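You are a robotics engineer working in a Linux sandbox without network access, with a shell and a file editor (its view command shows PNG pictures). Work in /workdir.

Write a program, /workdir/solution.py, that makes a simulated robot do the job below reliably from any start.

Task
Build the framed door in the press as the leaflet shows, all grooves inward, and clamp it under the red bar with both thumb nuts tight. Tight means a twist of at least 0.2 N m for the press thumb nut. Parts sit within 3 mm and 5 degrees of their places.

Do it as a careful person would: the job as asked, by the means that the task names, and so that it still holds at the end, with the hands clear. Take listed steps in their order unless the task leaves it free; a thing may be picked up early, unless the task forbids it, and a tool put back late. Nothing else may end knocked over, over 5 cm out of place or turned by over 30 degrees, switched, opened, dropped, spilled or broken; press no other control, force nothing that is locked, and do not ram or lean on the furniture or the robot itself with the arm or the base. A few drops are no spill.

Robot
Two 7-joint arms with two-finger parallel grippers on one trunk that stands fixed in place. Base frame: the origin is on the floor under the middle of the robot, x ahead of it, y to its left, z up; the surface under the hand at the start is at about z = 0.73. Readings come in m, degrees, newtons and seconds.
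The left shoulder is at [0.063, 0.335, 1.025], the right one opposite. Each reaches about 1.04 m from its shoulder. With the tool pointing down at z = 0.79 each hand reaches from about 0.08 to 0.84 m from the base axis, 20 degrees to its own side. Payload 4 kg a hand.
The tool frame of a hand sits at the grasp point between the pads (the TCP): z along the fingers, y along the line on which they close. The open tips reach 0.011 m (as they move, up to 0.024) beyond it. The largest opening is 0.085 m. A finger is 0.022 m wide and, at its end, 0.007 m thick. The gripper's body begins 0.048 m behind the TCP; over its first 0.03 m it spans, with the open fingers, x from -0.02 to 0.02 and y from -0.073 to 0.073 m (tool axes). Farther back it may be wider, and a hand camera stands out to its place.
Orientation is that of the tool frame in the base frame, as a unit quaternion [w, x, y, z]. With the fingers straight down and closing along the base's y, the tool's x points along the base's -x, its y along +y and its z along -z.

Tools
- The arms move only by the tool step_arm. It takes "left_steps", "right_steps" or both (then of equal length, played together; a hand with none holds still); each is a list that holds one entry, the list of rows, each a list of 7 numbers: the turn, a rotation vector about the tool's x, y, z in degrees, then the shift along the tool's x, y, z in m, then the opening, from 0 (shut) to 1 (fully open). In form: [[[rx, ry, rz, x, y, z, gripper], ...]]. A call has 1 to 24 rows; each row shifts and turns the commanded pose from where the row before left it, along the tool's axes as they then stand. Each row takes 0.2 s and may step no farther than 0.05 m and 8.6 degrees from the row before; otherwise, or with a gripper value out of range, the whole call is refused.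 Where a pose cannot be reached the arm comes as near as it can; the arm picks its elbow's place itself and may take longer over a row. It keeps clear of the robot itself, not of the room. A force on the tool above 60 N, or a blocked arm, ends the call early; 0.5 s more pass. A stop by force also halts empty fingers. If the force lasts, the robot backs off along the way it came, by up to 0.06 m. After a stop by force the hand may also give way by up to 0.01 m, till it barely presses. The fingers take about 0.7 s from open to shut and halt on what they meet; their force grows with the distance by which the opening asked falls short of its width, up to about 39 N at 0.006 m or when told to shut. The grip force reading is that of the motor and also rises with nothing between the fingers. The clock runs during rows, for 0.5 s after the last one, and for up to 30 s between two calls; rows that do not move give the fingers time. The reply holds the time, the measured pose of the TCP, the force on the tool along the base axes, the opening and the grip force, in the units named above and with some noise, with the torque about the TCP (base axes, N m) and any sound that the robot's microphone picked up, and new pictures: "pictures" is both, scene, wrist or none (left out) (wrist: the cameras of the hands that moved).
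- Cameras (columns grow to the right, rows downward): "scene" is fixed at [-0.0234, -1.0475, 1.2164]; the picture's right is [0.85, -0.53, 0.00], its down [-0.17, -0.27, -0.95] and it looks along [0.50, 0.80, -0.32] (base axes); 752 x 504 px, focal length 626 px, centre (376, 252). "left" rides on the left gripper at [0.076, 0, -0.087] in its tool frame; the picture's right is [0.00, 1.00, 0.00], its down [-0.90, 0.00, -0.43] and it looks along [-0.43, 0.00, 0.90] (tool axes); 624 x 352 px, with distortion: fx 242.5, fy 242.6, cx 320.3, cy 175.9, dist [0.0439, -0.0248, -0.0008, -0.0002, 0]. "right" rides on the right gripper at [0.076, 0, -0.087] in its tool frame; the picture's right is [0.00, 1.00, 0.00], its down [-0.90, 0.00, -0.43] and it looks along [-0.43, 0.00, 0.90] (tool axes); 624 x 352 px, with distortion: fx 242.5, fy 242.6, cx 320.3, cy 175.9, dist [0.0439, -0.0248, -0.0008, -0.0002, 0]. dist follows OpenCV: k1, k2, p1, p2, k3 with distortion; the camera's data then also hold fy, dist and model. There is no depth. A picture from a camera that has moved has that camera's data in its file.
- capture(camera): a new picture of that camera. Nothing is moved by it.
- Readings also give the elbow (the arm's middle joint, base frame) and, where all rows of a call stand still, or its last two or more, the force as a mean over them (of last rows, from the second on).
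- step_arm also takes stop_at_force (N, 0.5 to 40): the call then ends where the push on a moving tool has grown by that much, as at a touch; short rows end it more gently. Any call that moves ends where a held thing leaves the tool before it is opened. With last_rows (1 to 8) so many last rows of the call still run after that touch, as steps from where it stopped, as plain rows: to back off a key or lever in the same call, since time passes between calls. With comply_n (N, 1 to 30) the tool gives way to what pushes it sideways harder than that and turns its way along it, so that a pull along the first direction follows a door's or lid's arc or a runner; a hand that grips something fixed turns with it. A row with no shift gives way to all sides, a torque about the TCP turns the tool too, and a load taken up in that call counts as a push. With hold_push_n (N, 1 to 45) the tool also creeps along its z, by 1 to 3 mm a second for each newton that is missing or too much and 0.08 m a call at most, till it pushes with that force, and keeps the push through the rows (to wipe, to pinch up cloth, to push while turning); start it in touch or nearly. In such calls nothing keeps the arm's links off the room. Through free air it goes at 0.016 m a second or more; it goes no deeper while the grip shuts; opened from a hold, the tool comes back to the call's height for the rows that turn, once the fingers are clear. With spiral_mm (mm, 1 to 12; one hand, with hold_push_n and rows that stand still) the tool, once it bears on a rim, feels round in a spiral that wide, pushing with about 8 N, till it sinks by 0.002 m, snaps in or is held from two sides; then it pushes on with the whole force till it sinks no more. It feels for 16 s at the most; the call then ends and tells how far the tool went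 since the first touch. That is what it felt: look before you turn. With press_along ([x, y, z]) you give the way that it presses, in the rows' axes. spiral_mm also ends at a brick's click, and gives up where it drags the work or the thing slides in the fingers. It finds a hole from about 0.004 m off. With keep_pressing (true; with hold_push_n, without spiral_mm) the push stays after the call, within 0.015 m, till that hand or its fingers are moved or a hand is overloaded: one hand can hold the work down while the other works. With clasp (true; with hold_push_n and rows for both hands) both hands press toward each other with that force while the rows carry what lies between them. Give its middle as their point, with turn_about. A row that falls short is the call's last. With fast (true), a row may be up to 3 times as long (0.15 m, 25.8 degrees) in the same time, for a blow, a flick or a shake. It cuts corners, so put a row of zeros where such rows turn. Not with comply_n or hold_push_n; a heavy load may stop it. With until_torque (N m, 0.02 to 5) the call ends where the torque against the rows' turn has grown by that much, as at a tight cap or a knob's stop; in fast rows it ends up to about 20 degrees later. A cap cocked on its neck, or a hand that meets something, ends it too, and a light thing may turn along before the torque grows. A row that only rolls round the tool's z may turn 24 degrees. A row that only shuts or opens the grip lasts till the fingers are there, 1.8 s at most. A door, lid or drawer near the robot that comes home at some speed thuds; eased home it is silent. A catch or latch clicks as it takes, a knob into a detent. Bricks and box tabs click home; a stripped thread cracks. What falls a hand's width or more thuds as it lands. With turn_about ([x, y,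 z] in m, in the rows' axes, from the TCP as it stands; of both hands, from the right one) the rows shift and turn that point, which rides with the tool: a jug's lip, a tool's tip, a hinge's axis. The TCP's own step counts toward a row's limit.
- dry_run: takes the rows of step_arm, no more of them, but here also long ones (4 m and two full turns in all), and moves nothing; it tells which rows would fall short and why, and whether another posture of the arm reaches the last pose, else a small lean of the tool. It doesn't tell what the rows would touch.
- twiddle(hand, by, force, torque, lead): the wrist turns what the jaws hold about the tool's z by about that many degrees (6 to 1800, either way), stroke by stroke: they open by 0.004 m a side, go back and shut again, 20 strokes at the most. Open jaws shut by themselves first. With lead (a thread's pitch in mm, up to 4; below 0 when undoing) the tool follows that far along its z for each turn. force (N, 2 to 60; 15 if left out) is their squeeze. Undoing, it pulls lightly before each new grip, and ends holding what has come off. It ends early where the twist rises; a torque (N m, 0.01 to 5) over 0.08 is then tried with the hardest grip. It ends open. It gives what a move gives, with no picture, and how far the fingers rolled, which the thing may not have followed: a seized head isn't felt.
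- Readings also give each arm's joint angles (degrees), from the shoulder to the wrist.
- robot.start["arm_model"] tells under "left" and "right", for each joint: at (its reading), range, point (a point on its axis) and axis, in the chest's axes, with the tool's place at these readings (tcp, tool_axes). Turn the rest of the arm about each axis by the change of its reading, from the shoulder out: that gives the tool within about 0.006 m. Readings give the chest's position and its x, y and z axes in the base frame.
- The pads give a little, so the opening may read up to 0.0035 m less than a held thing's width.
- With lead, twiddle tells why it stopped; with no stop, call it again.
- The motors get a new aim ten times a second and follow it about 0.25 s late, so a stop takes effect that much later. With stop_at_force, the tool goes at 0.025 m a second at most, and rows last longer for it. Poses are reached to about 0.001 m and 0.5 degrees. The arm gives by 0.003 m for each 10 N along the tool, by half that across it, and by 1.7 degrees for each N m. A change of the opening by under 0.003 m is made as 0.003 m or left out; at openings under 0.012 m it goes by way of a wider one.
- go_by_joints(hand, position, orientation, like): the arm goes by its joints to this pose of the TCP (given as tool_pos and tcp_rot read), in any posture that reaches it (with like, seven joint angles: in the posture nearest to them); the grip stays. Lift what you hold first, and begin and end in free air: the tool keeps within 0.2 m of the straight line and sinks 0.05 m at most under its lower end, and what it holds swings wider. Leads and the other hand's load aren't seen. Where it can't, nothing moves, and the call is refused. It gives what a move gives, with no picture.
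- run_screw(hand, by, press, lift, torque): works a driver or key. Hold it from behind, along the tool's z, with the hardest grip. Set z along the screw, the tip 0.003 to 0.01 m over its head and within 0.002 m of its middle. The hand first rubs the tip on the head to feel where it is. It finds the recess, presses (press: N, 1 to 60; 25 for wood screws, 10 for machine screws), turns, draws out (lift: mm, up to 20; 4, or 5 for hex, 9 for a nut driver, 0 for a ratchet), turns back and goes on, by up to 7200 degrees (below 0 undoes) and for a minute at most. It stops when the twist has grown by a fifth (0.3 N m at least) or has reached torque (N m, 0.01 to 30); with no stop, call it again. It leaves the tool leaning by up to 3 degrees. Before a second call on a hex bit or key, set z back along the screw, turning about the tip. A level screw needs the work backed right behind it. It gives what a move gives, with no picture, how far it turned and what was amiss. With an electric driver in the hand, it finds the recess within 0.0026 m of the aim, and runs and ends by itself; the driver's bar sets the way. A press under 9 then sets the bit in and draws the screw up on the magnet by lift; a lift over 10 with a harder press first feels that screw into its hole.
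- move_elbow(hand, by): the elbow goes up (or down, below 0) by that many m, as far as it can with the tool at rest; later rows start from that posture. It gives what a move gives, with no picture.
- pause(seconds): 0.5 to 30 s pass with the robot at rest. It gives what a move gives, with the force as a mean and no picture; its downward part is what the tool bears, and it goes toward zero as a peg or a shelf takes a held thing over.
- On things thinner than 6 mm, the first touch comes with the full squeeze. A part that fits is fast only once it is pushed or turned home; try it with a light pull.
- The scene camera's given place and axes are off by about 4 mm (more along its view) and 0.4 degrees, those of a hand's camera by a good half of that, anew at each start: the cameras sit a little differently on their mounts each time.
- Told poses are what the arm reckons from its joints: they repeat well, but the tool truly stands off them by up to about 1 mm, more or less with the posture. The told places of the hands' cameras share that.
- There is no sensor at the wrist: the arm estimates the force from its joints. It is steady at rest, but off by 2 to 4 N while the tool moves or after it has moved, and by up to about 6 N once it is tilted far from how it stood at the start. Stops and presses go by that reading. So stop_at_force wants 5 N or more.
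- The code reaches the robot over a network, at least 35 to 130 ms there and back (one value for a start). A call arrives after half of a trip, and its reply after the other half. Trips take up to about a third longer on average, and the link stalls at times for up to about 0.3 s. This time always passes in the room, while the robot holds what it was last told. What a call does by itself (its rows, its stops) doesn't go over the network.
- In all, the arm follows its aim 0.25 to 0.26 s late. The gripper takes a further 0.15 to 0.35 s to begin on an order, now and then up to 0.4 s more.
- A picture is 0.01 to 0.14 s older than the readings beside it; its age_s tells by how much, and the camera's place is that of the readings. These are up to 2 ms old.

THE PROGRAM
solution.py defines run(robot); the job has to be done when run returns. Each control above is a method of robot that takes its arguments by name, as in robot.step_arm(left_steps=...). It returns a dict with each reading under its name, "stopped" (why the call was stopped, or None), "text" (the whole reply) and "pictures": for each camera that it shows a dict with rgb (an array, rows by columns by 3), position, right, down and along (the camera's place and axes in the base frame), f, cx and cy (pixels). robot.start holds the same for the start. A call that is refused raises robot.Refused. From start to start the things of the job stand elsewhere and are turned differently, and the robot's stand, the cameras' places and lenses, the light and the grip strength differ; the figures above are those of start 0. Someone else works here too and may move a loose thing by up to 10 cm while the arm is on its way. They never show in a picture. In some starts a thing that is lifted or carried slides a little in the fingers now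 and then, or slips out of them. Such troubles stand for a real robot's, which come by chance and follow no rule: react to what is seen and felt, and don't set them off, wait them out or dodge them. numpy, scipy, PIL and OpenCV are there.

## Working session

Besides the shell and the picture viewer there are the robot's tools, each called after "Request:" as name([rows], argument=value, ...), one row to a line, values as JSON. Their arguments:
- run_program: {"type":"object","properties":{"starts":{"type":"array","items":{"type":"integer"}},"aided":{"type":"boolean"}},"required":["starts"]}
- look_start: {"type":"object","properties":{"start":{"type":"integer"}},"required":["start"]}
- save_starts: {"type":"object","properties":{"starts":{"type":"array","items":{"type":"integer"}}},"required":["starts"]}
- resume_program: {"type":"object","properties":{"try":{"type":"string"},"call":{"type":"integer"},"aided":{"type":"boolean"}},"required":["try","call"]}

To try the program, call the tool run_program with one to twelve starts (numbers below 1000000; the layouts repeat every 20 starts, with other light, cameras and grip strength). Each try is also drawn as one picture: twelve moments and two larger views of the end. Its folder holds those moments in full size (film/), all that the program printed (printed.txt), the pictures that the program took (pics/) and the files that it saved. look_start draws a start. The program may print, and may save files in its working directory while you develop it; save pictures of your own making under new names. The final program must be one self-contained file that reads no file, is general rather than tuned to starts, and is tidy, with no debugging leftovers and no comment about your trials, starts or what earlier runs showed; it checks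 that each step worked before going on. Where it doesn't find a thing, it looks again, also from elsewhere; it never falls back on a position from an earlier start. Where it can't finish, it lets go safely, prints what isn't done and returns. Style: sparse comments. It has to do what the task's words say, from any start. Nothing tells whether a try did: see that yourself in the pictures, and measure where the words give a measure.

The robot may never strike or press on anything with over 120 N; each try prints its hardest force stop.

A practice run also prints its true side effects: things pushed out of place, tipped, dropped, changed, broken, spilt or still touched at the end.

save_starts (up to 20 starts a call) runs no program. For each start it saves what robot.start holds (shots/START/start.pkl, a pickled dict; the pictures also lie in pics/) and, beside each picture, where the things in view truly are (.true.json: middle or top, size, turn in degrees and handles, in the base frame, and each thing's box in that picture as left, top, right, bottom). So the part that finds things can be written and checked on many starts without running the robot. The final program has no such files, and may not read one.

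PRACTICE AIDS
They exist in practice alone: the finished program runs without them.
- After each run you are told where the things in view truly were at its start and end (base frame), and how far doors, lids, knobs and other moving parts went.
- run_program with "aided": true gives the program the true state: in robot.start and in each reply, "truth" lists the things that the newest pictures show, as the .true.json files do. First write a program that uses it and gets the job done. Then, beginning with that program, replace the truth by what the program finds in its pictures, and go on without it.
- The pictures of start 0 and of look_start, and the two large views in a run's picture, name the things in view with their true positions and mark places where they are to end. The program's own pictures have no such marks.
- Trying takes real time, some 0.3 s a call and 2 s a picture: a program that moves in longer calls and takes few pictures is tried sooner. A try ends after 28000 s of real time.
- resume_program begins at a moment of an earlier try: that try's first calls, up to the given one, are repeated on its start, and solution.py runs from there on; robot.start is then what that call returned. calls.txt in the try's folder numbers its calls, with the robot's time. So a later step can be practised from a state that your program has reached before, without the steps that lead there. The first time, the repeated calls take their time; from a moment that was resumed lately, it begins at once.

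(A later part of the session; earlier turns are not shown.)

```bash
cd /workdir && cat src/c_view.py src/d_search.py src/d_stray.py
```

```text
# ---------------------------------------------------------------- pictures

MOUNT = frame(np.array([[0, -0.9026, -0.4305], [1, 0, 0], [0, -0.4305, 0.9026]]), (0.076, 0, -0.087))


class View:
    """A picture with its lens, the told camera pose and the pixels that the fingers hide."""

    def __init__(self, name, picture, gap=None):
        self.name = name
        self.rgb = np.asarray(picture["rgb"], np.float32)
        self.height, self.width = self.rgb.shape[:2]
        u, _, vt = np.linalg.svd(np.c_[picture["right"], picture["down"], picture["along"]])
        self.told = frame(u @ vt, picture["position"])
        self.pose = self.told
        self.focal = np.array([picture["f"], picture.get("fy", picture["f"])], float)
        self.centre = np.array([picture["cx"], picture["cy"]], float) - 0.5
        self.dist = np.array(picture.get("dist", np.zeros(5)), float)
        self.cast, self.tones, self.screens = (0.0, 0.0), {}, []
        self.clear = np.ones((self.height, self.width), np.uint8)
        if gap is not None:
            self.mask_fingers(gap)

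    def mask_fingers(self, gap):
        g, tip = gap / 2, tip_reach(gap)
        pad = [(x, g + y, tip + z) for x in (-0.012, 0.012)
               for y, z in ((-0.0005, 0.001), (0.008, 0.001), (0.018, -0.039), (-0.0005, -0.039))]
        link = [(x, y, z) for x in (-0.012, 0.019)
                for y, z in ((g + 0.003, tip - 0.038), (g + 0.034, tip - 0.043), (0.066, -0.066), (0.009, -0.075))]
        for side, points in itertools.product((-1, 1), (pad, link)):
            outline = self.pixels(place(inv(MOUNT), np.array(points) * (1, side, 1)))
            cv2.fillConvexPoly(self.clear, cv2.convexHull(np.round(outline).astype(np.int32)), 0)
        self.clear[-14:] = 0
        self.clear = cv2.erode(self.clear, np.ones((7, 7), np.uint8))

    def pixels(self, points):
        """Pixels of points given in the camera's frame."""
        xy = points[..., :2] / np.maximum(points[..., 2:], 1e-3)
        x, y = xy[..., 0], xy[..., 1]
        k1, k2, p1, p2, k3 = self.dist
        r2 = np.minimum(x * x + y * y, 2.8)
        gain = 1 + r2 * (k1 + r2 * (k2 + r2 * k3))
        x, y = np.clip(x, -3, 3), np.clip(y, -3, 3)
        bent = np.stack([2 * p1 * x * y + p2 * (r2 + 2 * x * x), p1 * (r2 + 2 * y * y) + 2 * p2 * x * y], -1)
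        return (xy * gain[..., None] + bent) * self.focal + self.centre

    def project(self, points):
        return self.pixels(place(inv(self.pose), points))

    def rays(self, pixels):
        pixels = np.asarray(pixels, float)
        ray = np.concatenate([(pixels - self.centre) / self.focal, np.ones(pixels.shape[:-1] + (1,))], -1)
        for _ in range(8):
            ray[..., :2] += (pixels - self.pixels(ray)) / self.focal
        return ray @ self.pose[:3, :3].T

    def on_plane(self, pixels, z):
        ray, eye = self.rays(pixels), self.pose[:3, 3]
        return eye + ray * ((z - eye[2]) / np.minimum(ray[..., 2:], -1e-3))

    def shows(self, pixels, margin=4):
        u, v = np.round(pixels[..., 0]).astype(int), np.round(pixels[..., 1]).astype(int)
        inside = (u >= margin) & (u < self.width - margin) & (v >= margin) & (v < self.height - margin)
        return inside & (self.clear[np.clip(v, 0, self.height - 1), np.clip(u, 0, self.width - 1)] > 0)


def hidden(eye, points, things, halo=0.0):
    """Which points lie behind one of the (shape, pose) things, seen from eye, or far behind and within halo (rad) of it."""
    out = np.zeros(len(points), bool)
    for shape, pose in things:
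        back = inv(pose)
        start = place(back, eye)
        way = place(back, points) - start
        way[np.abs(way) < 1e-9] = 1e-9
        length = np.linalg.norm(way, axis=1)
        for lo, hi in shape.boxes:
            wider = halo * np.linalg.norm(np.clip(start, lo, hi) - start)
            for more, behind in ((-0.0004, 0.003), (wider, 0.03))[:1 + (halo > 0)]:
                a, b = (lo - more - start) / way, (hi + more - start) / way
                enter, leave = np.minimum(a, b).max(1), np.maximum(a, b).min(1)
                out |= (enter < leave) & (leave > 0) & ((1 - enter) * length > behind)
    return out


def visible(view, camera, shape, pose, others=()):
    """Indices of the samples that the view shows, with their pixels and the edge normals there."""
    relative = inv(camera) @ pose
    eye = inv(relative)[:3, 3]
    rows = shape.samples(eye)
    toward = unit(eye - rows[:, :3])
    facing = np.maximum((toward * rows[:, 6:9]).sum(1), (toward * rows[:, 9:12]).sum(1))
    points = place(relative, rows[:, :3])
    pixels = view.pixels(points)
    along = view.pixels(place(relative, rows[:, :3] + 1e-4 * rows[:, 3:6])) - pixels
    squashed = np.linalg.norm(along, axis=1) < 0.25e-4 * view.focal[0] / np.maximum(points[:, 2], 1e-3)
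    index = np.flatnonzero((facing > 0.03) & (points[:, 2] > 0.02) & view.shows(pixels) & ~squashed)
    for things, halo in (([(shape, pose), *view.screens], 0), (others, 3 / view.focal[0])):
        index = index[~hidden(camera[:3, 3], place(pose, rows[index, :3]), things, halo)] if len(index) else index
    return index, pixels[index], unit(along[index])[:, ::-1] * (1, -1), rows[index, 12]


def edge_profile(view, pixels, normals, radius):
    """Colour change per pixel across the edge, in half-pixel steps out to radius."""
    offsets = np.arange(-2 * int(radius + 2.5), 2 * int(radius + 2.5) + 1) / 2
    line = pixels[:, None] + normals[:, None] * offsets[:, None]
    along = (normals[:, ::-1] * (1, -1))[:, None]
    colours = sum(cv2.remap(view.rgb, (line + s * along).astype(np.float32), None, cv2.INTER_CUBIC,
                            borderMode=cv2.BORDER_REPLICATE) for s in (-0.8, 0, 0.8)) / 3
    slope = ndimage.gaussian_filter1d(np.sqrt(np.maximum(colours, 0) + 40) * 26, 1.1, axis=1, order=1) * 2
    return offsets, np.linalg.norm(slope, axis=2)


def edge_offsets(view, pixels, normals, radius):
    """Distance along each normal to the likeliest edge, and that edge's strength (0 where there is none)."""
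    if not len(pixels):
        return np.zeros(0), np.zeros(0)
    offsets, strength = edge_profile(view, pixels, normals, radius)
    left, middle, right = strength[:, :-2], strength[:, 1:-1], strength[:, 2:]
    offsets = offsets[1:-1]
    peak = (middle >= left) & (middle > right) & (np.abs(offsets) <= radius)
    best = np.argmax(peak * np.sqrt(middle) * np.exp(-0.5 * (offsets / radius) ** 2 * 2), 1)
    a, b, c, found = (m[np.arange(len(best)), best] for m in (left, middle, right, peak))
    return offsets[best] + 0.25 * (a - c) / np.minimum(a - 2 * b + c, -1e-6) * found, b * found


class Fit:
    """Result of adjust: the values, their scatter, and per sight the share of samples that lie on an edge."""

    def __init__(self, values, scatter, seen, matched):
        self.values, self.scatter = values, scatter
        self.seen, self.matched = np.array(seen), np.array(matched)
        self.share = self.matched.sum() / max(self.seen.sum(), 1)


def adjust(sights, sigma, radii=(5, 3, 2, 1.5), others=(), start=None):
    """Fits values so that model edges meet picture edges.

    sights(values) lists (view, camera pose, shape, pose); sigma is each value's leeway about zero.
    """
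    sigma = np.asarray(sigma, float)
    values = np.zeros(len(sigma)) if start is None else np.array(start, float)
    steps = np.minimum(sigma, 1.0) * 1e-3

    def misses(x, matches):
        out = []
        for (view, camera, shape, pose), (index, target, normals, _) in zip(sights(x), matches):
            relative = inv(camera) @ pose
            points = shape.samples(inv(relative)[:3, 3])[index, :3]
            out.append(((view.pixels(place(relative, points)) - target) * normals).sum(1))
        return np.concatenate(out)

    for radius in radii:
        matches, current = [], sights(values)
        for view, camera, shape, pose in current:
            rest = [(s, p) for v, _, s, p in current if v is view and p is not pose]
            index, pixels, normals, weight = visible(view, camera, shape, pose, [*others, *rest])
            offset, strength = edge_offsets(view, pixels, normals, radius)
            trust = weight * np.clip((strength - 3) / 15, 0, 1)
            matches.append((index, pixels + normals * offset[:, None], normals, trust))
        trust = np.concatenate([m[3] for m in matches])
        miss = misses(values, matches)
        slopes = np.array([(misses(values + d, matches) - miss) / d.sum() for d in np.diag(steps)]).T
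        change = np.zeros(len(values))
        for scale in np.geomspace(radius, max(0.2 * radius, 0.35), 6):
            weight = trust / (1 + ((miss + slopes @ change) / scale) ** 2) ** 2 / 0.5 ** 2
            normal = slopes.T @ (slopes * weight[:, None]) + np.diag(sigma ** -2)
            change = -np.linalg.solve(normal, slopes.T @ (weight * miss) + values / sigma ** 2)
        values = values + change
    good = np.split((np.abs(miss + slopes @ change) < 0.8) & (trust > 0.03),
                    np.cumsum([len(m[0]) for m in matches])[:-1])
    return Fit(values, np.sqrt(np.diag(np.linalg.inv(normal))), [len(g) for g in good], [g.sum() for g in good])


# ---------------------------------------------------------------- finding things

def hues(view):
    light = np.log(cv2.GaussianBlur(view.rgb, (0, 0), 0.8) + 8)
    return light[..., 0] - light[..., 1], light[..., 1] - light[..., 2]


def bench_hue(view, z):
    """Red and yellow cast of the green bench in this camera."""
    grid = np.stack(np.meshgrid(np.arange(0.3, 0.75, 0.005), np.arange(-0.55, 0.45, 0.005), [z]), -1).reshape(-1, 3)
    pixels = view.project(grid)
    u, v = np.round(pixels[view.shows(pixels)]).astype(int).T
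    red, yellow = (h[v, u] for h in hues(view))
    warm = yellow > np.median(yellow) - 0.15
    green = warm & (red <= np.percentile(red[warm], 35))
    return np.median(red[green]), np.median(yellow[green])


def ramp(x, lo, hi):
    return np.clip((x - lo) / (hi - lo), 0, 1)


def tone_map(view, tone):
    """How well each pixel has the named colour, from 0 to 1. Wood and brass may glare so that their hue is lost."""
    if tone not in view.tones:
        red, yellow = (h - c for h, c in zip(hues(view), view.cast))
        match = {
            "wood": lambda: ramp(red, 0.09, 0.16) * ramp(red, 0.68, 0.58) * ramp(yellow, 0.58, 0.48) * ramp(yellow, -0.04, 0.02),
            "dark wood": lambda: ramp(red, 0.27, 0.36) * ramp(yellow, 0.08, 0.14) * ramp(yellow, 0.62, 0.5),
            "red": lambda: ramp(red, 0.45, 0.6) * ramp(yellow, 0.3, 0.2),
            "brass": lambda: ramp(yellow, 0.3, 0.42) * ramp(yellow - red, 0.03, 0.13),
            "blue": lambda: ramp(yellow, -0.14, -0.24),
            "white": lambda: ramp(red, 0.01, 0.05) * ramp(red, 0.22, 0.16) * ramp(yellow, 0.08, 0.03) * ramp(yellow, -0.2, -0.14),
        }[tone]()
        if tone in ("wood", "brass"):
            brightest = view.rgb[..., int(tone == "brass")]
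            match = np.maximum(match, ramp(brightest, 232, 250) * ramp(yellow, -0.1, -0.04) * ramp(red, -0.03, 0.02))
        view.tones[tone] = match.astype(np.float32)
    return view.tones[tone]


def tone_share(views, shape, pose, others=()):
    """Mean colour match of a thing's spots over the views that show them."""
    points, values = place(pose, shape.spots), []
    for view in views:
        pixels = view.project(points)
        u, v = np.round(pixels[view.shows(pixels) & ~hidden(view.pose[:3, 3], points, others)]).astype(int).T
        values += list(tone_map(view, shape.tone)[v, u])
    return np.mean(values) if values else 0.0


class Plan:
    """The views, laid onto level planes over a patch of the bench."""

    def __init__(self, views, lo, hi, cell):
        self.views, self.cell = views, cell
        self.xs, self.ys = (np.arange(a, b, cell) for a, b in zip(lo, hi))
        self.cache = {}

    def lookups(self, z):
        key = round(z, 3)
        if key not in self.cache:
            rough = np.stack(np.meshgrid(self.xs[0] + 4 * self.cell * np.arange(len(self.xs) // 4 + 2),
                                         self.ys[0] + 4 * self.cell * np.arange(len(self.ys) // 4 + 2),
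                                         [z], indexing="ij"), -1)[:, :, 0]
            fine = np.stack(np.meshgrid(np.arange(len(self.ys)) / 4, np.arange(len(self.xs)) / 4), -1)
            self.cache[key] = []
            for view in self.views:
                pixels = cv2.remap(view.project(rough).astype(np.float32), fine.astype(np.float32), None, cv2.INTER_LINEAR)
                seen = view.shows(pixels) & (view.pose[2, 3] > z + 0.04)
                if seen.any():
                    self.cache[key].append((view, pixels, seen))
        return self.cache[key]

    def mean(self, z, layer, unseen):
        total, count = unseen * 0.2, np.full((len(self.xs), len(self.ys)), 0.2, np.float32)
        for view, pixels, seen in self.lookups(z):
            total, count = total + layer(view, pixels) * seen, count + seen
        return (total / count).astype(np.float32)

    def tone(self, z, tone, unseen=0.6):
        return self.mean(z, lambda view, pixels: cv2.remap(tone_map(view, tone), pixels, None, cv2.INTER_LINEAR), unseen)

    def edges(self, z, bins):
        """Edge strength for each direction of the edge."""
        def layer(view, pixels):
            flat = cv2.remap(cv2.GaussianBlur(np.sqrt(view.rgb + 40) * 26, (0, 0), 0.6), pixels, None, cv2.INTER_LINEAR)
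            gx, gy = (cv2.Sobel(flat, cv2.CV_32F, *d, scale=1 / 8) for d in ((0, 1), (1, 0)))
            xx, xy, yy = (gx * gx).sum(2), (gx * gy).sum(2), (gy * gy).sum(2)
            power = xx + yy + 1e-6
            strength = ramp(np.sqrt(power), 2, 12)
            return np.array([strength * (0.5 + ((yy - xx) * np.cos(a) / 2 - xy * np.sin(a)) / power) ** 3
                             for a in np.arange(bins, dtype=np.float32) * 2 * np.pi / bins])
        return self.mean(z, layer, 0.25) * np.ones((bins, 1, 1), np.float32)


def candidates(views, shape, rest, lo, hi, yaws, count=4, cell=0.002, edge_z=None):
    """Likeliest poses of a thing that lies as rest does, shifted into the patch lo..hi and turned by one of yaws."""
    bins = 12
    points, tangents = place(rest, shape.rows[:, :3]), shape.rows[:, 3:6] @ rest[:3, :3].T
    edge_z = points[:, 2].max() if edge_z is None else edge_z
    keep = np.flatnonzero((np.abs(points[:, 2] - edge_z) < 0.0008) & (np.abs(tangents[:, 2]) < 0.1))
    keep = keep[np.linspace(0, len(keep) - 1, min(len(keep), 120)).astype(int)]
    points, tangents, spots = points[keep], tangents[keep], place(rest, shape.spots)
    pad = int(np.linalg.norm(np.r_[points, spots][:, :2], axis=1).max() / cell) + 2
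    plan = Plan(views, np.array(lo) - pad * cell, np.array(hi) + pad * cell, cell)
    tones = {z: plan.tone(z, shape.tone) for z in set(spots[:, 2].round(3))}
    edges = ndimage.gaussian_filter(plan.edges(edge_z, bins), (0, 0.6, 0.6))
    nx, ny = len(plan.xs) - 2 * pad, len(plan.ys) - 2 * pad
    best, best_yaw = np.zeros((nx, ny)), np.zeros((nx, ny))
    for yaw in yaws:
        spin = turn(EZ, yaw)
        cells = np.round(place(spin, spots)[:, :2] / cell).astype(int) + pad
        colour = sum(tones[z][i:i + nx, j:j + ny] for (i, j), z in zip(cells, spots[:, 2].round(3))) / len(spots)
        i, j = np.nonzero(colour > max(0.62, colour.max() - 0.3))
        cells = np.round(place(spin, points)[:, :2] / cell).astype(int) + pad
        heading = np.round((np.degrees(np.arctan2(tangents[:, 1], tangents[:, 0])) + yaw) / 180 * bins).astype(int) % bins
        score = edges[heading, i[:, None] + cells[:, 0], j[:, None] + cells[:, 1]].mean(1) * colour[i, j] ** 2
        better = score > best[i, j]
        best[i[better], j[better]], best_yaw[i[better], j[better]] = score[better], yaw
    i, j = np.nonzero((best > 0) & (best == ndimage.maximum_filter(best, 7)))
    order = np.argsort(-best[i, j])[:count]
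    return [level(plan.xs[a + pad], plan.ys[b + pad], 0, best_yaw[a, b]) @ rest for a, b in zip(i[order], j[order])]


def refine(views, shape, pose, others=(), leeway=(0.004, 0.004, 0.001, 0.01, 0.01, 4), radii=(4, 3, 2, 1.5)):
    """Edge fit of a pose; leeway is given along and about the base axes."""
    def at(x):
        return moved(shift(*pose[:3, 3]) @ twist([0, 0, 0, *x[3:]]) @ frame(pose[:3, :3]), x[:3])

    views = [v for v in views if len(visible(v, v.pose, shape, pose, others)[0]) > 8]
    if not views:
        return pose, Fit(np.zeros(6), np.array(leeway), [0], [0])
    fit = adjust(lambda x: [(v, v.pose, shape, at(x)) for v in views], leeway, radii, others)
    return at(fit.values), fit


def edge_tensor(view):
    """Per pixel, the squares and the product of the x and y parts of an edge's normal, scaled by its strength up to 1."""
    if "edges" not in view.tones:
        light = cv2.GaussianBlur(np.sqrt(view.rgb + 40) * 26, (0, 0), 0.7)
        gx, gy = (cv2.Sobel(light, cv2.CV_32F, *d, scale=1 / 8) for d in ((1, 0), (0, 1)))
        tensor = np.stack([(gx * gx).sum(2), 2 * (gx * gy).sum(2), (gy * gy).sum(2)], -1)
        power = tensor[..., :1] + tensor[..., 2:] + 1e-6
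        view.tones["edges"] = cv2.GaussianBlur(tensor * ramp(np.sqrt(power), 2, 12) / power * view.clear[..., None], (0, 0), 0.9)
    return view.tones["edges"]


def pose_scores(views, shape, poses, usual, others=()):
    """For poses near the usual one: how well the outline meets edges in the pictures while the flat faces meet none."""
    poses, score, total = np.array(poses, np.float32), np.zeros(len(poses)), 30
    for view in views:
        eye, relative = place(inv(usual), view.pose[:3, 3]), inv(view.pose).astype(np.float32) @ poses
        index, _, normals, weight = visible(view, view.pose, shape, usual, others)
        keep = np.unique(np.linspace(0, len(index) - 1, min(len(index), 110)).astype(int))
        (nx, ny), flat = normals[keep].T, shape.flat_points(eye, view.focal[0])
        flat = flat[~hidden(view.pose[:3, 3], place(usual, flat), [*others, *view.screens], 3 / view.focal[0])]
        points = np.r_[shape.samples(eye)[index[keep], :3], flat].astype(np.float32)
        weights = np.r_[np.c_[nx * nx - 0.3, nx * ny, ny * ny - 0.3] * weight[keep, None], np.tile([-FLAT, 0, -FLAT], (len(flat), 1))]
        if len(keep):
            pixels = view.pixels(np.einsum("pij,sj->psi", relative[:, :3, :3], points) + relative[:, None, :3, 3])
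            score += (cv2.remap(edge_tensor(view), pixels.astype(np.float32), None, cv2.INTER_LINEAR) * weights).sum((1, 2))
            total += len(keep)
    return score / total


FLAT = 1.0


def stray_map(view, tone, things, floor):
    """Per pixel, what speaks for (above 0) or against a part of this colour that is none of the (shape, pose) things."""
    grid = np.stack(np.meshgrid(np.arange(0, view.width, 2), np.arange(0, view.height, 2)), -1)
    ground, covers = view.on_plane(grid, floor).reshape(-1, 3), []
    alike = [tone == "wood" if s in (PRESS, HOLDER) else s is LEAFLET or s.tone[-4:] == tone[-4:] for s, _ in things]
    for kind in (True, False):
        cover = hidden(view.pose[:3, 3], ground, [thing for thing, a in zip(things, alike) if a == kind])
        covers.append(cv2.dilate(cv2.resize(np.float32(cover).reshape(grid.shape[:2]), (view.width, view.height)), None))
    match = tone_map(view, tone)
    return match * (1 - covers[0]) * (1 - 0.4 * covers[1]) - (1 - match) * (1.5 - 1.2 * np.maximum(*covers))


def stray_volume(views, tone, things, grid):
    """The same for each point of a grid whose last axis runs up from the bench."""
    maps, volume = [stray_map(view, tone, things, grid[0, 0, 0, 2]) for view in views], []
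    for points in grid:
        values = [sampled(view, image, points)[0] for view, image in zip(views, maps)]
        volume.append(np.sum(values, 0) / (np.sum(np.abs(values), 0) + 2))
    volume = np.array(volume)
    likely = np.nonzero(volume > -0.6)
    for shape, pose in things:
        inside = box_distance(place(inv(pose), grid[likely]).T, np.array(shape.boxes)) < -0.001
        volume[likely] = np.where(inside, -0.2 if shape is HOLDER else -0.6, volume[likely])
    return volume


def sampled(view, image, points):
    """The image's values where the view shows the points (0 elsewhere), and where it does."""
    pixels = view.project(points)
    shown = view.shows(pixels)
    u, v = np.moveaxis(np.round(pixels).astype(int) * shown[..., None], -1, 0)
    return (image[v, u].T * shown.T).T, shown


def placed(poses, points):
    return points @ poses[:, :3, :3].transpose(0, 2, 1) + poses[:, None, :3, 3]


def outline_scores(views, rows, poses):
    """For any poses: how well the edge samples that face the cameras meet edges in the pictures."""
    points, ahead = placed(poses, rows[:, :3]), placed(poses, rows[:, :3] + 1e-3 * rows[:, 3:6])
    normals = [placed(poses, rows[:, i:i + 3]) - poses[:, None, :3, 3] for i in (6, 9)]
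    total, count = 0, 2 * len(rows)
    for view in views:
        toward = view.pose[:3, 3] - points
        tensor, shown = sampled(view, edge_tensor(view), points)
        shown &= np.maximum(*((toward * n).sum(-1) for n in normals)) > 0
        ny, nx = np.moveaxis(unit(view.project(ahead) - view.project(points)), -1, 0)
        meet = tensor[..., 0] * (nx * nx - 0.3) - tensor[..., 1] * nx * ny + tensor[..., 2] * (ny * ny - 0.3)
        total, count = total + (meet * shown).sum(1), count + shown.sum(1)
    return total / count


def climb(poses, score, size, steps, rng):
    """Nudges each pose at random by about each of steps (m), keeps what scores better, and returns the poses, best first."""
    scale = np.r_[1, 1, 1, 2 / np.hypot(np.roll(size, 1), np.roll(size, 2))]
    best = score(poses)
    for step in steps:
        nudges = rng.normal(size=(len(poses), 6)) * scale * step * (rng.uniform(size=(len(poses), 6)) < 0.5)
        tried = poses @ frames(Rotation.from_rotvec(nudges[:, 3:]), nudges[:, :3])
        scores = score(tried)
        poses, best = np.where((scores > best)[:, None, None], tried, poses), np.maximum(scores, best)
    return poses[np.argsort(-best)]


def strays(views, shape, things, lo, hi, cell=0.004):
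    """Likeliest poses of a part that lies anyhow in the box lo..hi and is none of the (shape, pose) things."""
    rng, size = np.random.default_rng(len(views)), shape.hi - shape.lo
    grid = np.stack(np.meshgrid(*(np.arange(a, b, cell) for a, b in zip(lo, hi)), indexing="ij"), -1)
    volume = stray_volume(views, shape.tone, things, grid)
    body = np.array(list(itertools.product(*(np.linspace(-0.36, 0.36, int(2.2 + s / 0.025)) * s for s in size))))
    rows = shape.rows[np.abs(shape.rows[:, 6:9] - shape.rows[:, 9:12]).sum(1) > 0.1]
    rows = rows[rng.permutation(len(rows))[:70]]

    def filled(poses):
        return ndimage.map_coordinates(volume, ((placed(poses, body) - lo) / cell).T, order=1, cval=-1).mean(0)

    labels, count = ndimage.label(ndimage.binary_dilation(volume > 0.25))
    weight, found = np.maximum(volume, 0) ** 2, []
    for label in 1 + np.argsort(-ndimage.sum_labels(weight, labels, 1 + np.arange(count)))[:5]:
        blob = labels == label
        seeds = rng.choice(grid[blob], 1200, p=weight[blob] / weight[blob].sum())
        near = [view for view in views if view.shows(view.project(seeds)).any()]
        poses = climb(frames(Rotation.random(len(seeds), rng), seeds), filled, size, np.geomspace(size.max() / 5, 0.003, 60), rng)
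        for number, step in ((300, 0.004), (60, 0.002)):
            poses = climb(poses[:number], lambda p: filled(p) + OUTLINE * outline_scores(near, rows, p), size,
                          np.geomspace(step, step / 3, 50), rng)
        kept = []
        for pose in poses:
            if all(np.abs(np.abs(place(inv(other) @ pose, body)) - np.abs(body)).max() > 0.004 for other in kept):
                kept.append(pose)
        found += kept[:4]
    return found


OUTLINE = 3.0
```

```bash
cd /workdir && cat src/e_space.py src/f_arm.py
```

```text
# ---------------------------------------------------------------- free space
# A stance is the tool's (x, y, z, azimuth, lean), as downward takes them.

WRIST, UPPER_ARM, FOREARM = 0.3095, 0.4208, 0.3143
SEEN_ROOM, MARGIN = 0.025, 0.021
STANCE_SCALE = np.array([1, 1, 1, 0.004, 0.005])


def pose_of(stance):
    return downward(stance[:3], stance[3], stance[4])


def stance_of(pose, near=0.0):
    azimuth = near + wrap(np.degrees(np.arctan2(pose[0, 1], -pose[1, 1])) - near)
    outward = turn(EZ, azimuth)[:3, 0]
    return np.r_[pose[:3, 3], azimuth, np.degrees(np.arctan2(-pose[:3, 2] @ outward, -pose[2, 2]))]


def raised(stance, by):
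    return stance + np.array([0, 0, by, 0, 0])


def span(a, b):
    return np.linalg.norm((b - a) * STANCE_SCALE, axis=-1)


def between(a, b):
    return np.linspace(a, b, int(span(a, b) / 0.012) + 2)[1:]


def hand_boxes(gap):
    """Corners (lo, hi) of boxes that hold the hand, in the tool frame."""
    g, tip = gap / 2, tip_reach(gap)
    boxes = [((-0.02, -0.045, -0.1), (0.02, 0.045, -0.044)), ((-0.056, -0.018, -0.122), (-0.028, 0.018, -0.079)),
             ((0.058, -0.017, -0.118), (0.1, 0.017, -0.08)), ((0.03, -0.012, -0.127), (0.08, 0.012, -0.1)),
             ((0.03, -0.048, -0.164), (0.081, 0.048, -0.133))]
    for x, y0, y1, z0, z1 in ((0.011, g, g + 0.008, tip - 0.04, tip), (0.011, g, g + 0.014, tip - 0.04, tip - 0.006),
                              (0.015, g, g + 0.035, -0.045, tip - 0.04), (0.02, g, max(0.068, g + 0.035), -0.096, -0.034)):
        boxes += [((-x, y0, z0), (x, y1, z1)), ((-x, -y1, z0), (x, -y0, z1))]
    return np.array(boxes)


def box_distance(points, boxes):
    """Distance from each point (3 by n) to the nearest of the boxes; below 0 where it is inside."""
    x, y, z = (np.maximum(boxes[:, :1, i] - points[i], points[i] - boxes[:, 1:, i]) for i in range(3))
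    outside = np.sqrt(np.maximum(x, 0) ** 2 + np.maximum(y, 0) ** 2 + np.maximum(z, 0) ** 2)
    return (outside + np.minimum(np.maximum(np.maximum(x, y), z), 0)).min(0)


def rod_distance(points, a, b, radius):
    points, way = points - a[:, None], b - a
    off = points - way[:, None] * np.clip(way @ points / (way @ way), 0, 1)
    return np.sqrt(off[0] ** 2 + off[1] ** 2 + off[2] ** 2) - radius


def corners(boxes):
    return np.vstack([list(itertools.product(*box.T)) for box in boxes])


def skin(boxes, spacing):
    """Points over the faces of the boxes."""
    points = []
    for lo, hi in boxes:
        grid = np.stack(np.meshgrid(*(np.linspace(a, b, int((b - a) / spacing) + 2) for a, b in zip(lo, hi))), -1)
        grid = grid.reshape(-1, 3)
        points.append(grid[(np.isclose(grid, lo) | np.isclose(grid, hi)).any(1)])
    return np.vstack(points)


class Space:
    """Where one arm may go, with its fingers at gap and a load (boxes in the tool frame) between them."""

    def __init__(self, arm, clouds, floor, wall, gap, load=()):
        self.arm, self.floor, self.wall = arm, floor, wall
        points = np.vstack([np.zeros((0, 3)), *clouds])
        order = np.argsort(points[:, 2])
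        self.points = np.ascontiguousarray(points[order].T, np.float32)
        self.owners = np.r_[np.repeat(np.arange(len(clouds)), [len(c) for c in clouds])[order], len(clouds), len(clouds) + 1]
        self.boxes = np.array([*hand_boxes(gap), *load], np.float32)
        self.corners = corners(self.boxes)
        self.lo, self.hi = self.corners.min(0) - SEEN_ROOM, self.corners.max(0) + SEEN_ROOM

    def distances(self, pose):
        """How far the hand and forearm are from each point, then from the bench and the wall, up to SEEN_ROOM."""
        outer, back = place(pose, self.corners), inv(pose).astype(np.float32)
        wrist = pose[:3, 3] - WRIST * pose[:3, 2]
        elbow = wrist - FOREARM * self.arm.forearm(wrist)
        lowest = outer[:, 2].min()
        low, high = np.searchsorted(self.points[2], np.float32([lowest - SEEN_ROOM, min(wrist[2], elbow[2]) - 0.075]))
        room = np.full(self.points.shape[1] + 2, SEEN_ROOM, np.float32)
        room[high:-2] = rod_distance(self.points[:, high:], wrist, elbow, 0.05)
        room[-2:] = lowest - self.floor, self.wall - max(outer[:, 0].max(), wrist[0] + 0.05)
        x, y, z = local = back[:3, :3] @ self.points[:, low:] + back[:3, 3:]
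        near = np.flatnonzero((x > self.lo[0]) & (x < self.hi[0]) & (y > self.lo[1]) & (y < self.hi[1]) & (z < self.hi[2]))
        local = local[:, near]
        hand = np.minimum(box_distance(local, self.boxes), rod_distance(local, -0.125 * EZ, -WRIST * EZ, 0.04))
        room[low + near] = np.minimum(room[low + near], hand)
        return np.minimum(room, SEEN_ROOM)

    def clearance(self, pose):
        return float(self.distances(pose).min())

    def nearness(self, stance):
        """For each point, how near the hand is to the thing that it belongs to."""
        room = np.full(self.owners[-1] + 1, SEEN_ROOM, np.float32)
        np.minimum.at(room, self.owners, self.distances(pose_of(stance)))
        return room[self.owners]

    def route(self, start, goal, cruise=0.0, front=0.0):
        """Stances from start to goal, if possible at height cruise, or None.

        Only what is near at an end may be near, and the tool stays beyond x = front.
        """
        front = min(front, start[0], goal[0]) - 0.005
        ends = [(end, self.nearness(end) - 0.002, min(self.arm.ease(end), 0) - 1e-6) for end in (start, goal)]

        def free(stance):
            need, slack = MARGIN, 0
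            for end, room, ease in ends:
                away = span(stance, end)
                need = np.minimum(need, room + 0.2 * max(away - 0.03, 0))
                slack = min(slack, ease + 0.5 * max(away - 0.05, 0))
            return stance[0] > front and self.arm.ease(stance) >= slack and (self.distances(pose_of(stance)) >= need).all()

        def joined(a, b):
            stances = between(a, b)
            return all(free(s) for s in (*stances[4::6], *stances))

        def climb(rises):
            return sum(by + 3 * max(cruise - end[2] - by, 0) for end, by in zip((start, goal), rises))

        rng, cruise = np.random.default_rng(1), cruise * (np.linalg.norm((goal - start)[:2]) > 0.05)
        for a, b in sorted(itertools.product((0, 0.04, 0.09, 0.15, 0.22), repeat=2), key=climb):
            chain = [start] + [raised(end, by) for end, by in ((start, a), (goal, b)) if by] + [goal]
            if all(map(joined, chain, chain[1:])):
                return chain[1:]
        chain = explore(start, goal, free, rng)
        for _ in range(150 if chain else 0):
            i, j = sorted(rng.choice(len(chain) - 1, 2))
            a, b = (chain[k] + rng.uniform() * (chain[k + 1] - chain[k]) for k in (i, j))
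            shorter = chain[:i + 1] + [a, b] + chain[j + 1:]
            if effort(shorter) < effort(chain) and joined(a, b):
                chain = shorter
        return chain and chain[1:]


def effort(chain):
    return sum(span(a, b) + 0.01 for a, b in zip(chain, chain[1:]))


def explore(start, goal, free, rng):
    """Grows a tree of free stances from each end till they meet; returns the chain through both, or None."""
    trees = [[[start]], [[goal]]]

    def grow(tree, target, steps):
        branch = tree[np.argmin(span(np.array([b[-1] for b in tree]), target))]
        passed = list(itertools.takewhile(free, between(branch[-1], target)[:steps]))
        tree += [branch + [stance] for stance in passed[::-5][::-1]]
        return bool(passed)

    for i in range(1500):
        here, there = trees[i % 2], trees[1 - i % 2]
        target = here[rng.integers(len(here))][-1] + rng.normal(size=5) * (0.12, 0.12, 0.1, 35, 15) + (0, 0, 0.04, 0, 0)
        target[4] = np.clip(target[4], -55, 55)
        if grow(here, target, 10) and grow(there, here[-1][-1], None) and span(here[-1][-1], there[-1][-1]) < 1e-9:
            return trees[0][-1] + trees[1][-1][-2::-1]
    return None


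# ---------------------------------------------------------------- an arm

FULL_GAP = 0.085


def nearest_on(poses, pose):
    """The point of a string of poses that lies nearest to pose."""
    way = [blend(a, b, s) for a, b in zip(poses, poses[1:]) for s in np.linspace(0, 1, 21)]
    return min(way, key=lambda p: np.linalg.norm(untwist(inv(p) @ pose) * (1, 1, 1, 0.001, 0.001, 0.001)))


class Arm:
    """Moves one hand to absolute poses and keeps its latest readings."""

    def __init__(self, robot, name):
        self.robot, self.name = robot, name
        self.side = 1 if name == "left" else -1
        first, second = robot.start["arm_model"][name]["point"][:2]
        self.shoulder = np.add(robot.start["chest position"], (*first[:2], second[2]))
        self.offset, self.camera_error = np.zeros(3), np.eye(4)
        self.opening, self.cast = FULL_GAP, (0.0, 0.0)
        self.load, self.shunned = None, []
        self.read(robot.start)
        self.aim, self.lens = self.tool, self.view

    def read(self, reply):
        w, x, y, z = reply[self.name + "_tcp_rot"]
        self.tool = frame(Rotation.from_quat([x, y, z, w]).as_matrix(), reply[self.name + "_tool_pos"] + self.offset)
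        self.gap, self.force = reply[self.name + "_finger_gap"], np.array(reply[self.name + "_wrist_force"])
        self.joints, self.elbow = reply[self.name + "_joint angles"], np.array(reply[self.name + "_elbow"])
        self.reply = reply
        self.stopped = reply.get("stopped") or reply.get(self.name + " hand out of reach, approached as far as the arm can")
        picture = reply.get("pictures", {}).get(self.name)
        self.view = None
        if picture is not None:
            self.view = View(self.name, picture, self.gap)
            self.tool = frame(self.view.told[:3, :3] @ MOUNT[:3, :3].T, self.tool[:3, 3])
            self.view.tool, self.view.cast = self.tool, self.cast
            self.view.pose = self.tool @ MOUNT @ self.camera_error
        self.stance = stance_of(self.tool, self.unwound_azimuth(stance_of(self.tool)) - self.side * self.joints[6])

    def call(self, control, **arguments):
        try:
            self.read(getattr(self.robot, control)(**arguments))
        except self.robot.Refused as refusal:
            raise Trouble("the robot refused: %s" % refusal) from None

    def unwound_azimuth(self, stance):
        """The azimuth at which the last joint stands at the middle of its travel."""
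        wrist = pose_of(stance)[:3] @ (0, 0, -WRIST, 1)
        return np.degrees(np.arctan2(*(wrist - self.shoulder)[1::-1])) + 180 + self.side * 165

    def unwound(self, stance):
        """The same stance with the azimuth that lies within the last joint's travel."""
        middle = self.unwound_azimuth(stance)
        return np.r_[stance[:3], middle + wrap(stance[3] - middle), stance[4]]

    def forearm(self, wrist):
        """The way from the raised elbow to the wrist."""
        length = np.linalg.norm(wrist - self.shoulder)
        along = (wrist - self.shoulder) / length
        sag = np.arccos(np.clip((length ** 2 + FOREARM ** 2 - UPPER_ARM ** 2) / (2 * length * FOREARM), -1, 1))
        return along * np.cos(sag) - unit(EZ - along * along[2]) * np.sin(sag)

    def ease(self, stance):
        """How far (about in m) a stance is from the arm's limits; below 0 it is out of reach."""
        pose = pose_of(stance)
        wrist = pose[:3, 3] - WRIST * pose[:3, 2]
        reach = wrist - self.shoulder
        length = np.linalg.norm(reach)
        bend = np.degrees(np.arccos(np.clip(self.forearm(wrist) @ pose[:3, 2], -1, 1)))
        wound = stance[3] - np.degrees(np.arctan2(reach[1], reach[0])) - 180 - self.side * 165
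        return min(length - 0.27, 0.731 - length, (112 - bend) * 0.004, (181 - abs(wound)) * 0.002, reach[0] - 0.1)

    def over(self, stance, rise):
        """The stance raised by rise, and by a little more if the arm reaches that."""
        higher = raised(stance, rise + 0.013)
        return higher if self.ease(higher) > 0 else raised(stance, rise)

    def body(self):
        """The hand and forearm as solids."""
        hand, forearm = Shape(), Shape()
        hand.boxes = [*hand_boxes(self.gap), np.array([(-0.042, -0.042, -WRIST - 0.05), (0.042, 0.042, -0.1)])]
        wrist = place(self.tool, -WRIST * EZ)
        along = unit(self.elbow - wrist)
        across = unit(np.cross(along, EY))
        forearm.solid((-0.045, -0.045, 0), (0.045, 0.045, FOREARM + 0.05))
        return [(hand, self.tool), (forearm, frame(np.c_[across, np.cross(along, across), along], wrist))]

    def steps(self, poses):
        rows, last = [], self.aim
        for pose in poses:
            d = untwist(inv(last) @ pose)
            rows.append([*map(float, d[3:]), *map(float, d[:3]), min(self.opening / FULL_GAP, 1.0)])
            last = pose
        return {self.name + "_steps": [rows]}

    def play(self, poses, look=False, touching=False, **options):
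        """One row for each pose. Returns why it stopped or fell short, or None."""
        poses = list(poses) + [poses[-1]] * (2 if look else 0)
        while poses:
            part, poses = poses[:24], poses[24:]
            travel = np.linalg.norm(untwist(inv(self.aim) @ part[-1]) * (1, 1, 1, 0.004, 0.004, 0.004))
            self.call("step_arm", **self.steps(part), **options, pictures="wrist" if look and not poses else "none")
            miss = untwist(inv(part[-1]) @ self.tool)
            if not self.stopped:
                self.aim = part[-1]
                if not touching and np.linalg.norm(miss[:3]) < 0.004 and np.linalg.norm(miss[3:]) < 1.5:
                    self.aim = blend(self.aim, self.tool, float(np.clip(0.15 + 3 * travel, 0, 0.6)))
            elif "row's line" in self.stopped:
                self.aim = nearest_on([self.aim, *part], self.tool)
            else:
                self.aim = self.tool
            if self.load and self.gap < self.load.width - 0.003:
                hand, self.load = self.load, None
                hand.thing.pose = hand.part()
                raise Trouble("the %s slipped out of the fingers" % hand.thing.name)
            if self.stopped:
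                return self.stopped
        return None

    def towards(self, goal, step=0.02):
        d = untwist(inv(self.aim) @ goal)
        count = int(max(np.linalg.norm(d[:3]) / step, np.linalg.norm(d[3:]) / min(6.0, step * 600)) - 1e-6) + 1
        return [blend(self.aim, goal, (i + 1) / count) for i in range(count)]

    def line(self, goal, step=0.02, **options):
        """Straight to a pose nearby."""
        return self.play(self.towards(goal, step), **options)

    def path(self, stances, step=0.036, degrees=7.5, pauses=1):
        last = stance_of(self.aim, self.stance[3])
        poses = self.towards(pose_of(last)) if abs(self.aim[2, 1]) > 0.03 else []
        for stance in stances:
            count = int(max(np.linalg.norm((stance - last)[:3]) / step, np.linalg.norm((stance - last)[3:]) / degrees)) + 1
            poses += [pose_of(last)] * pauses * bool(poses) + [pose_of(s) for s in np.linspace(last, stance, count + 1)[1:]]
            last = stance
        return poses

    def falls_short(self, stances):
        """The robot's own word on a string of stances: why it would fall short, or None."""
        try:
            return self.robot.dry_run(**self.steps(self.path(stances, 0.2, 35, 0)[:24])).get(self.name + " hand would fall short")
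        except self.robot.Refused:
            return None

    def push(self, home, limit, beyond=0.0015):
        """Presses straight down, keeping side forces off, till the tool rests at height home or bears limit (N).

        Returns whether it met something firm.
        """
        start, rest, base = self.tool[:3, 3], self.force * (1, 1, 0), self.aim
        inward = unit((self.shoulder - start) * (1, 1, 0))
        sunk, last = np.zeros(3), np.inf
        for _ in range(30):
            force, z = self.force - rest, self.tool[2, 3]
            if force[2] > limit - 2 or z < home - beyond or (z < home + 0.001 and last - z < 0.0005 and force[2] > 12):
                break
            down, last = np.clip((limit - force[2]) / 2500, 0.002, 0.006), z
            sunk += (0.6 * (start - self.tool[:3, 3]) + force / 4000) * (1, 1, 0) + down * (0.25 * inward - EZ)
            stopped = self.play([blend(self.aim, moved(base, sunk), 0.5), moved(base, sunk)], touching=True)
            trace(self, start, sunk, home)
            if stopped:
                break
        firm = self.force[2] > 12
        self.line(moved(base, EZ * (self.tool[2, 3] - base[2, 3])), 0.008, touching=True)
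        return firm

    def wound(self, degrees):
        """Whether the wrist is turned over, or the upper arm rolled by more than so much from the posture with the elbow up."""
        return abs(self.joints[2]) > degrees or abs(self.joints[4]) > 130 or self.joints[5] < 0

    def unwind(self, stance):
        """Goes by the joints to a stance high over the bench, in the usual posture."""
        pose = pose_of(stance)
        x, y, z, w = Rotation.from_matrix(pose[:3, :3]).as_quat()
        self.call("go_by_joints", hand=self.name, position=(pose[:3, 3] - self.offset).tolist(), orientation=[w, x, y, z],
                  like=[-28, 12, 0, 76, 0, 92, 127])
        self.aim = self.tool

    def set_gap(self, opening, **options):
        self.opening = opening
        return self.play([self.aim], **options)

    def look(self):
        self.play([self.aim], look=True, touching=True)
        return self.view

    def twiddle(self, degrees, torque, pitch):
        """Turns what stands between the fingers. Returns the twist (N m) that ended it, or 0."""
        self.load = None
        self.call("twiddle", hand=self.name, by=degrees, force=30, torque=torque, lead=pitch * 1000 * np.sign(degrees))
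        self.aim, self.opening = self.tool, self.gap
        say('twiddle', self.reply.get("fingers rolled"), self.stopped, mm([self.tool[2, 3] - 0.969]))
        told = re.search(r"([\d.]+) N m", self.stopped or "")
        return torque if "torque asked for" in (self.stopped or "") else float(told.group(1)) if told else 0.0
```

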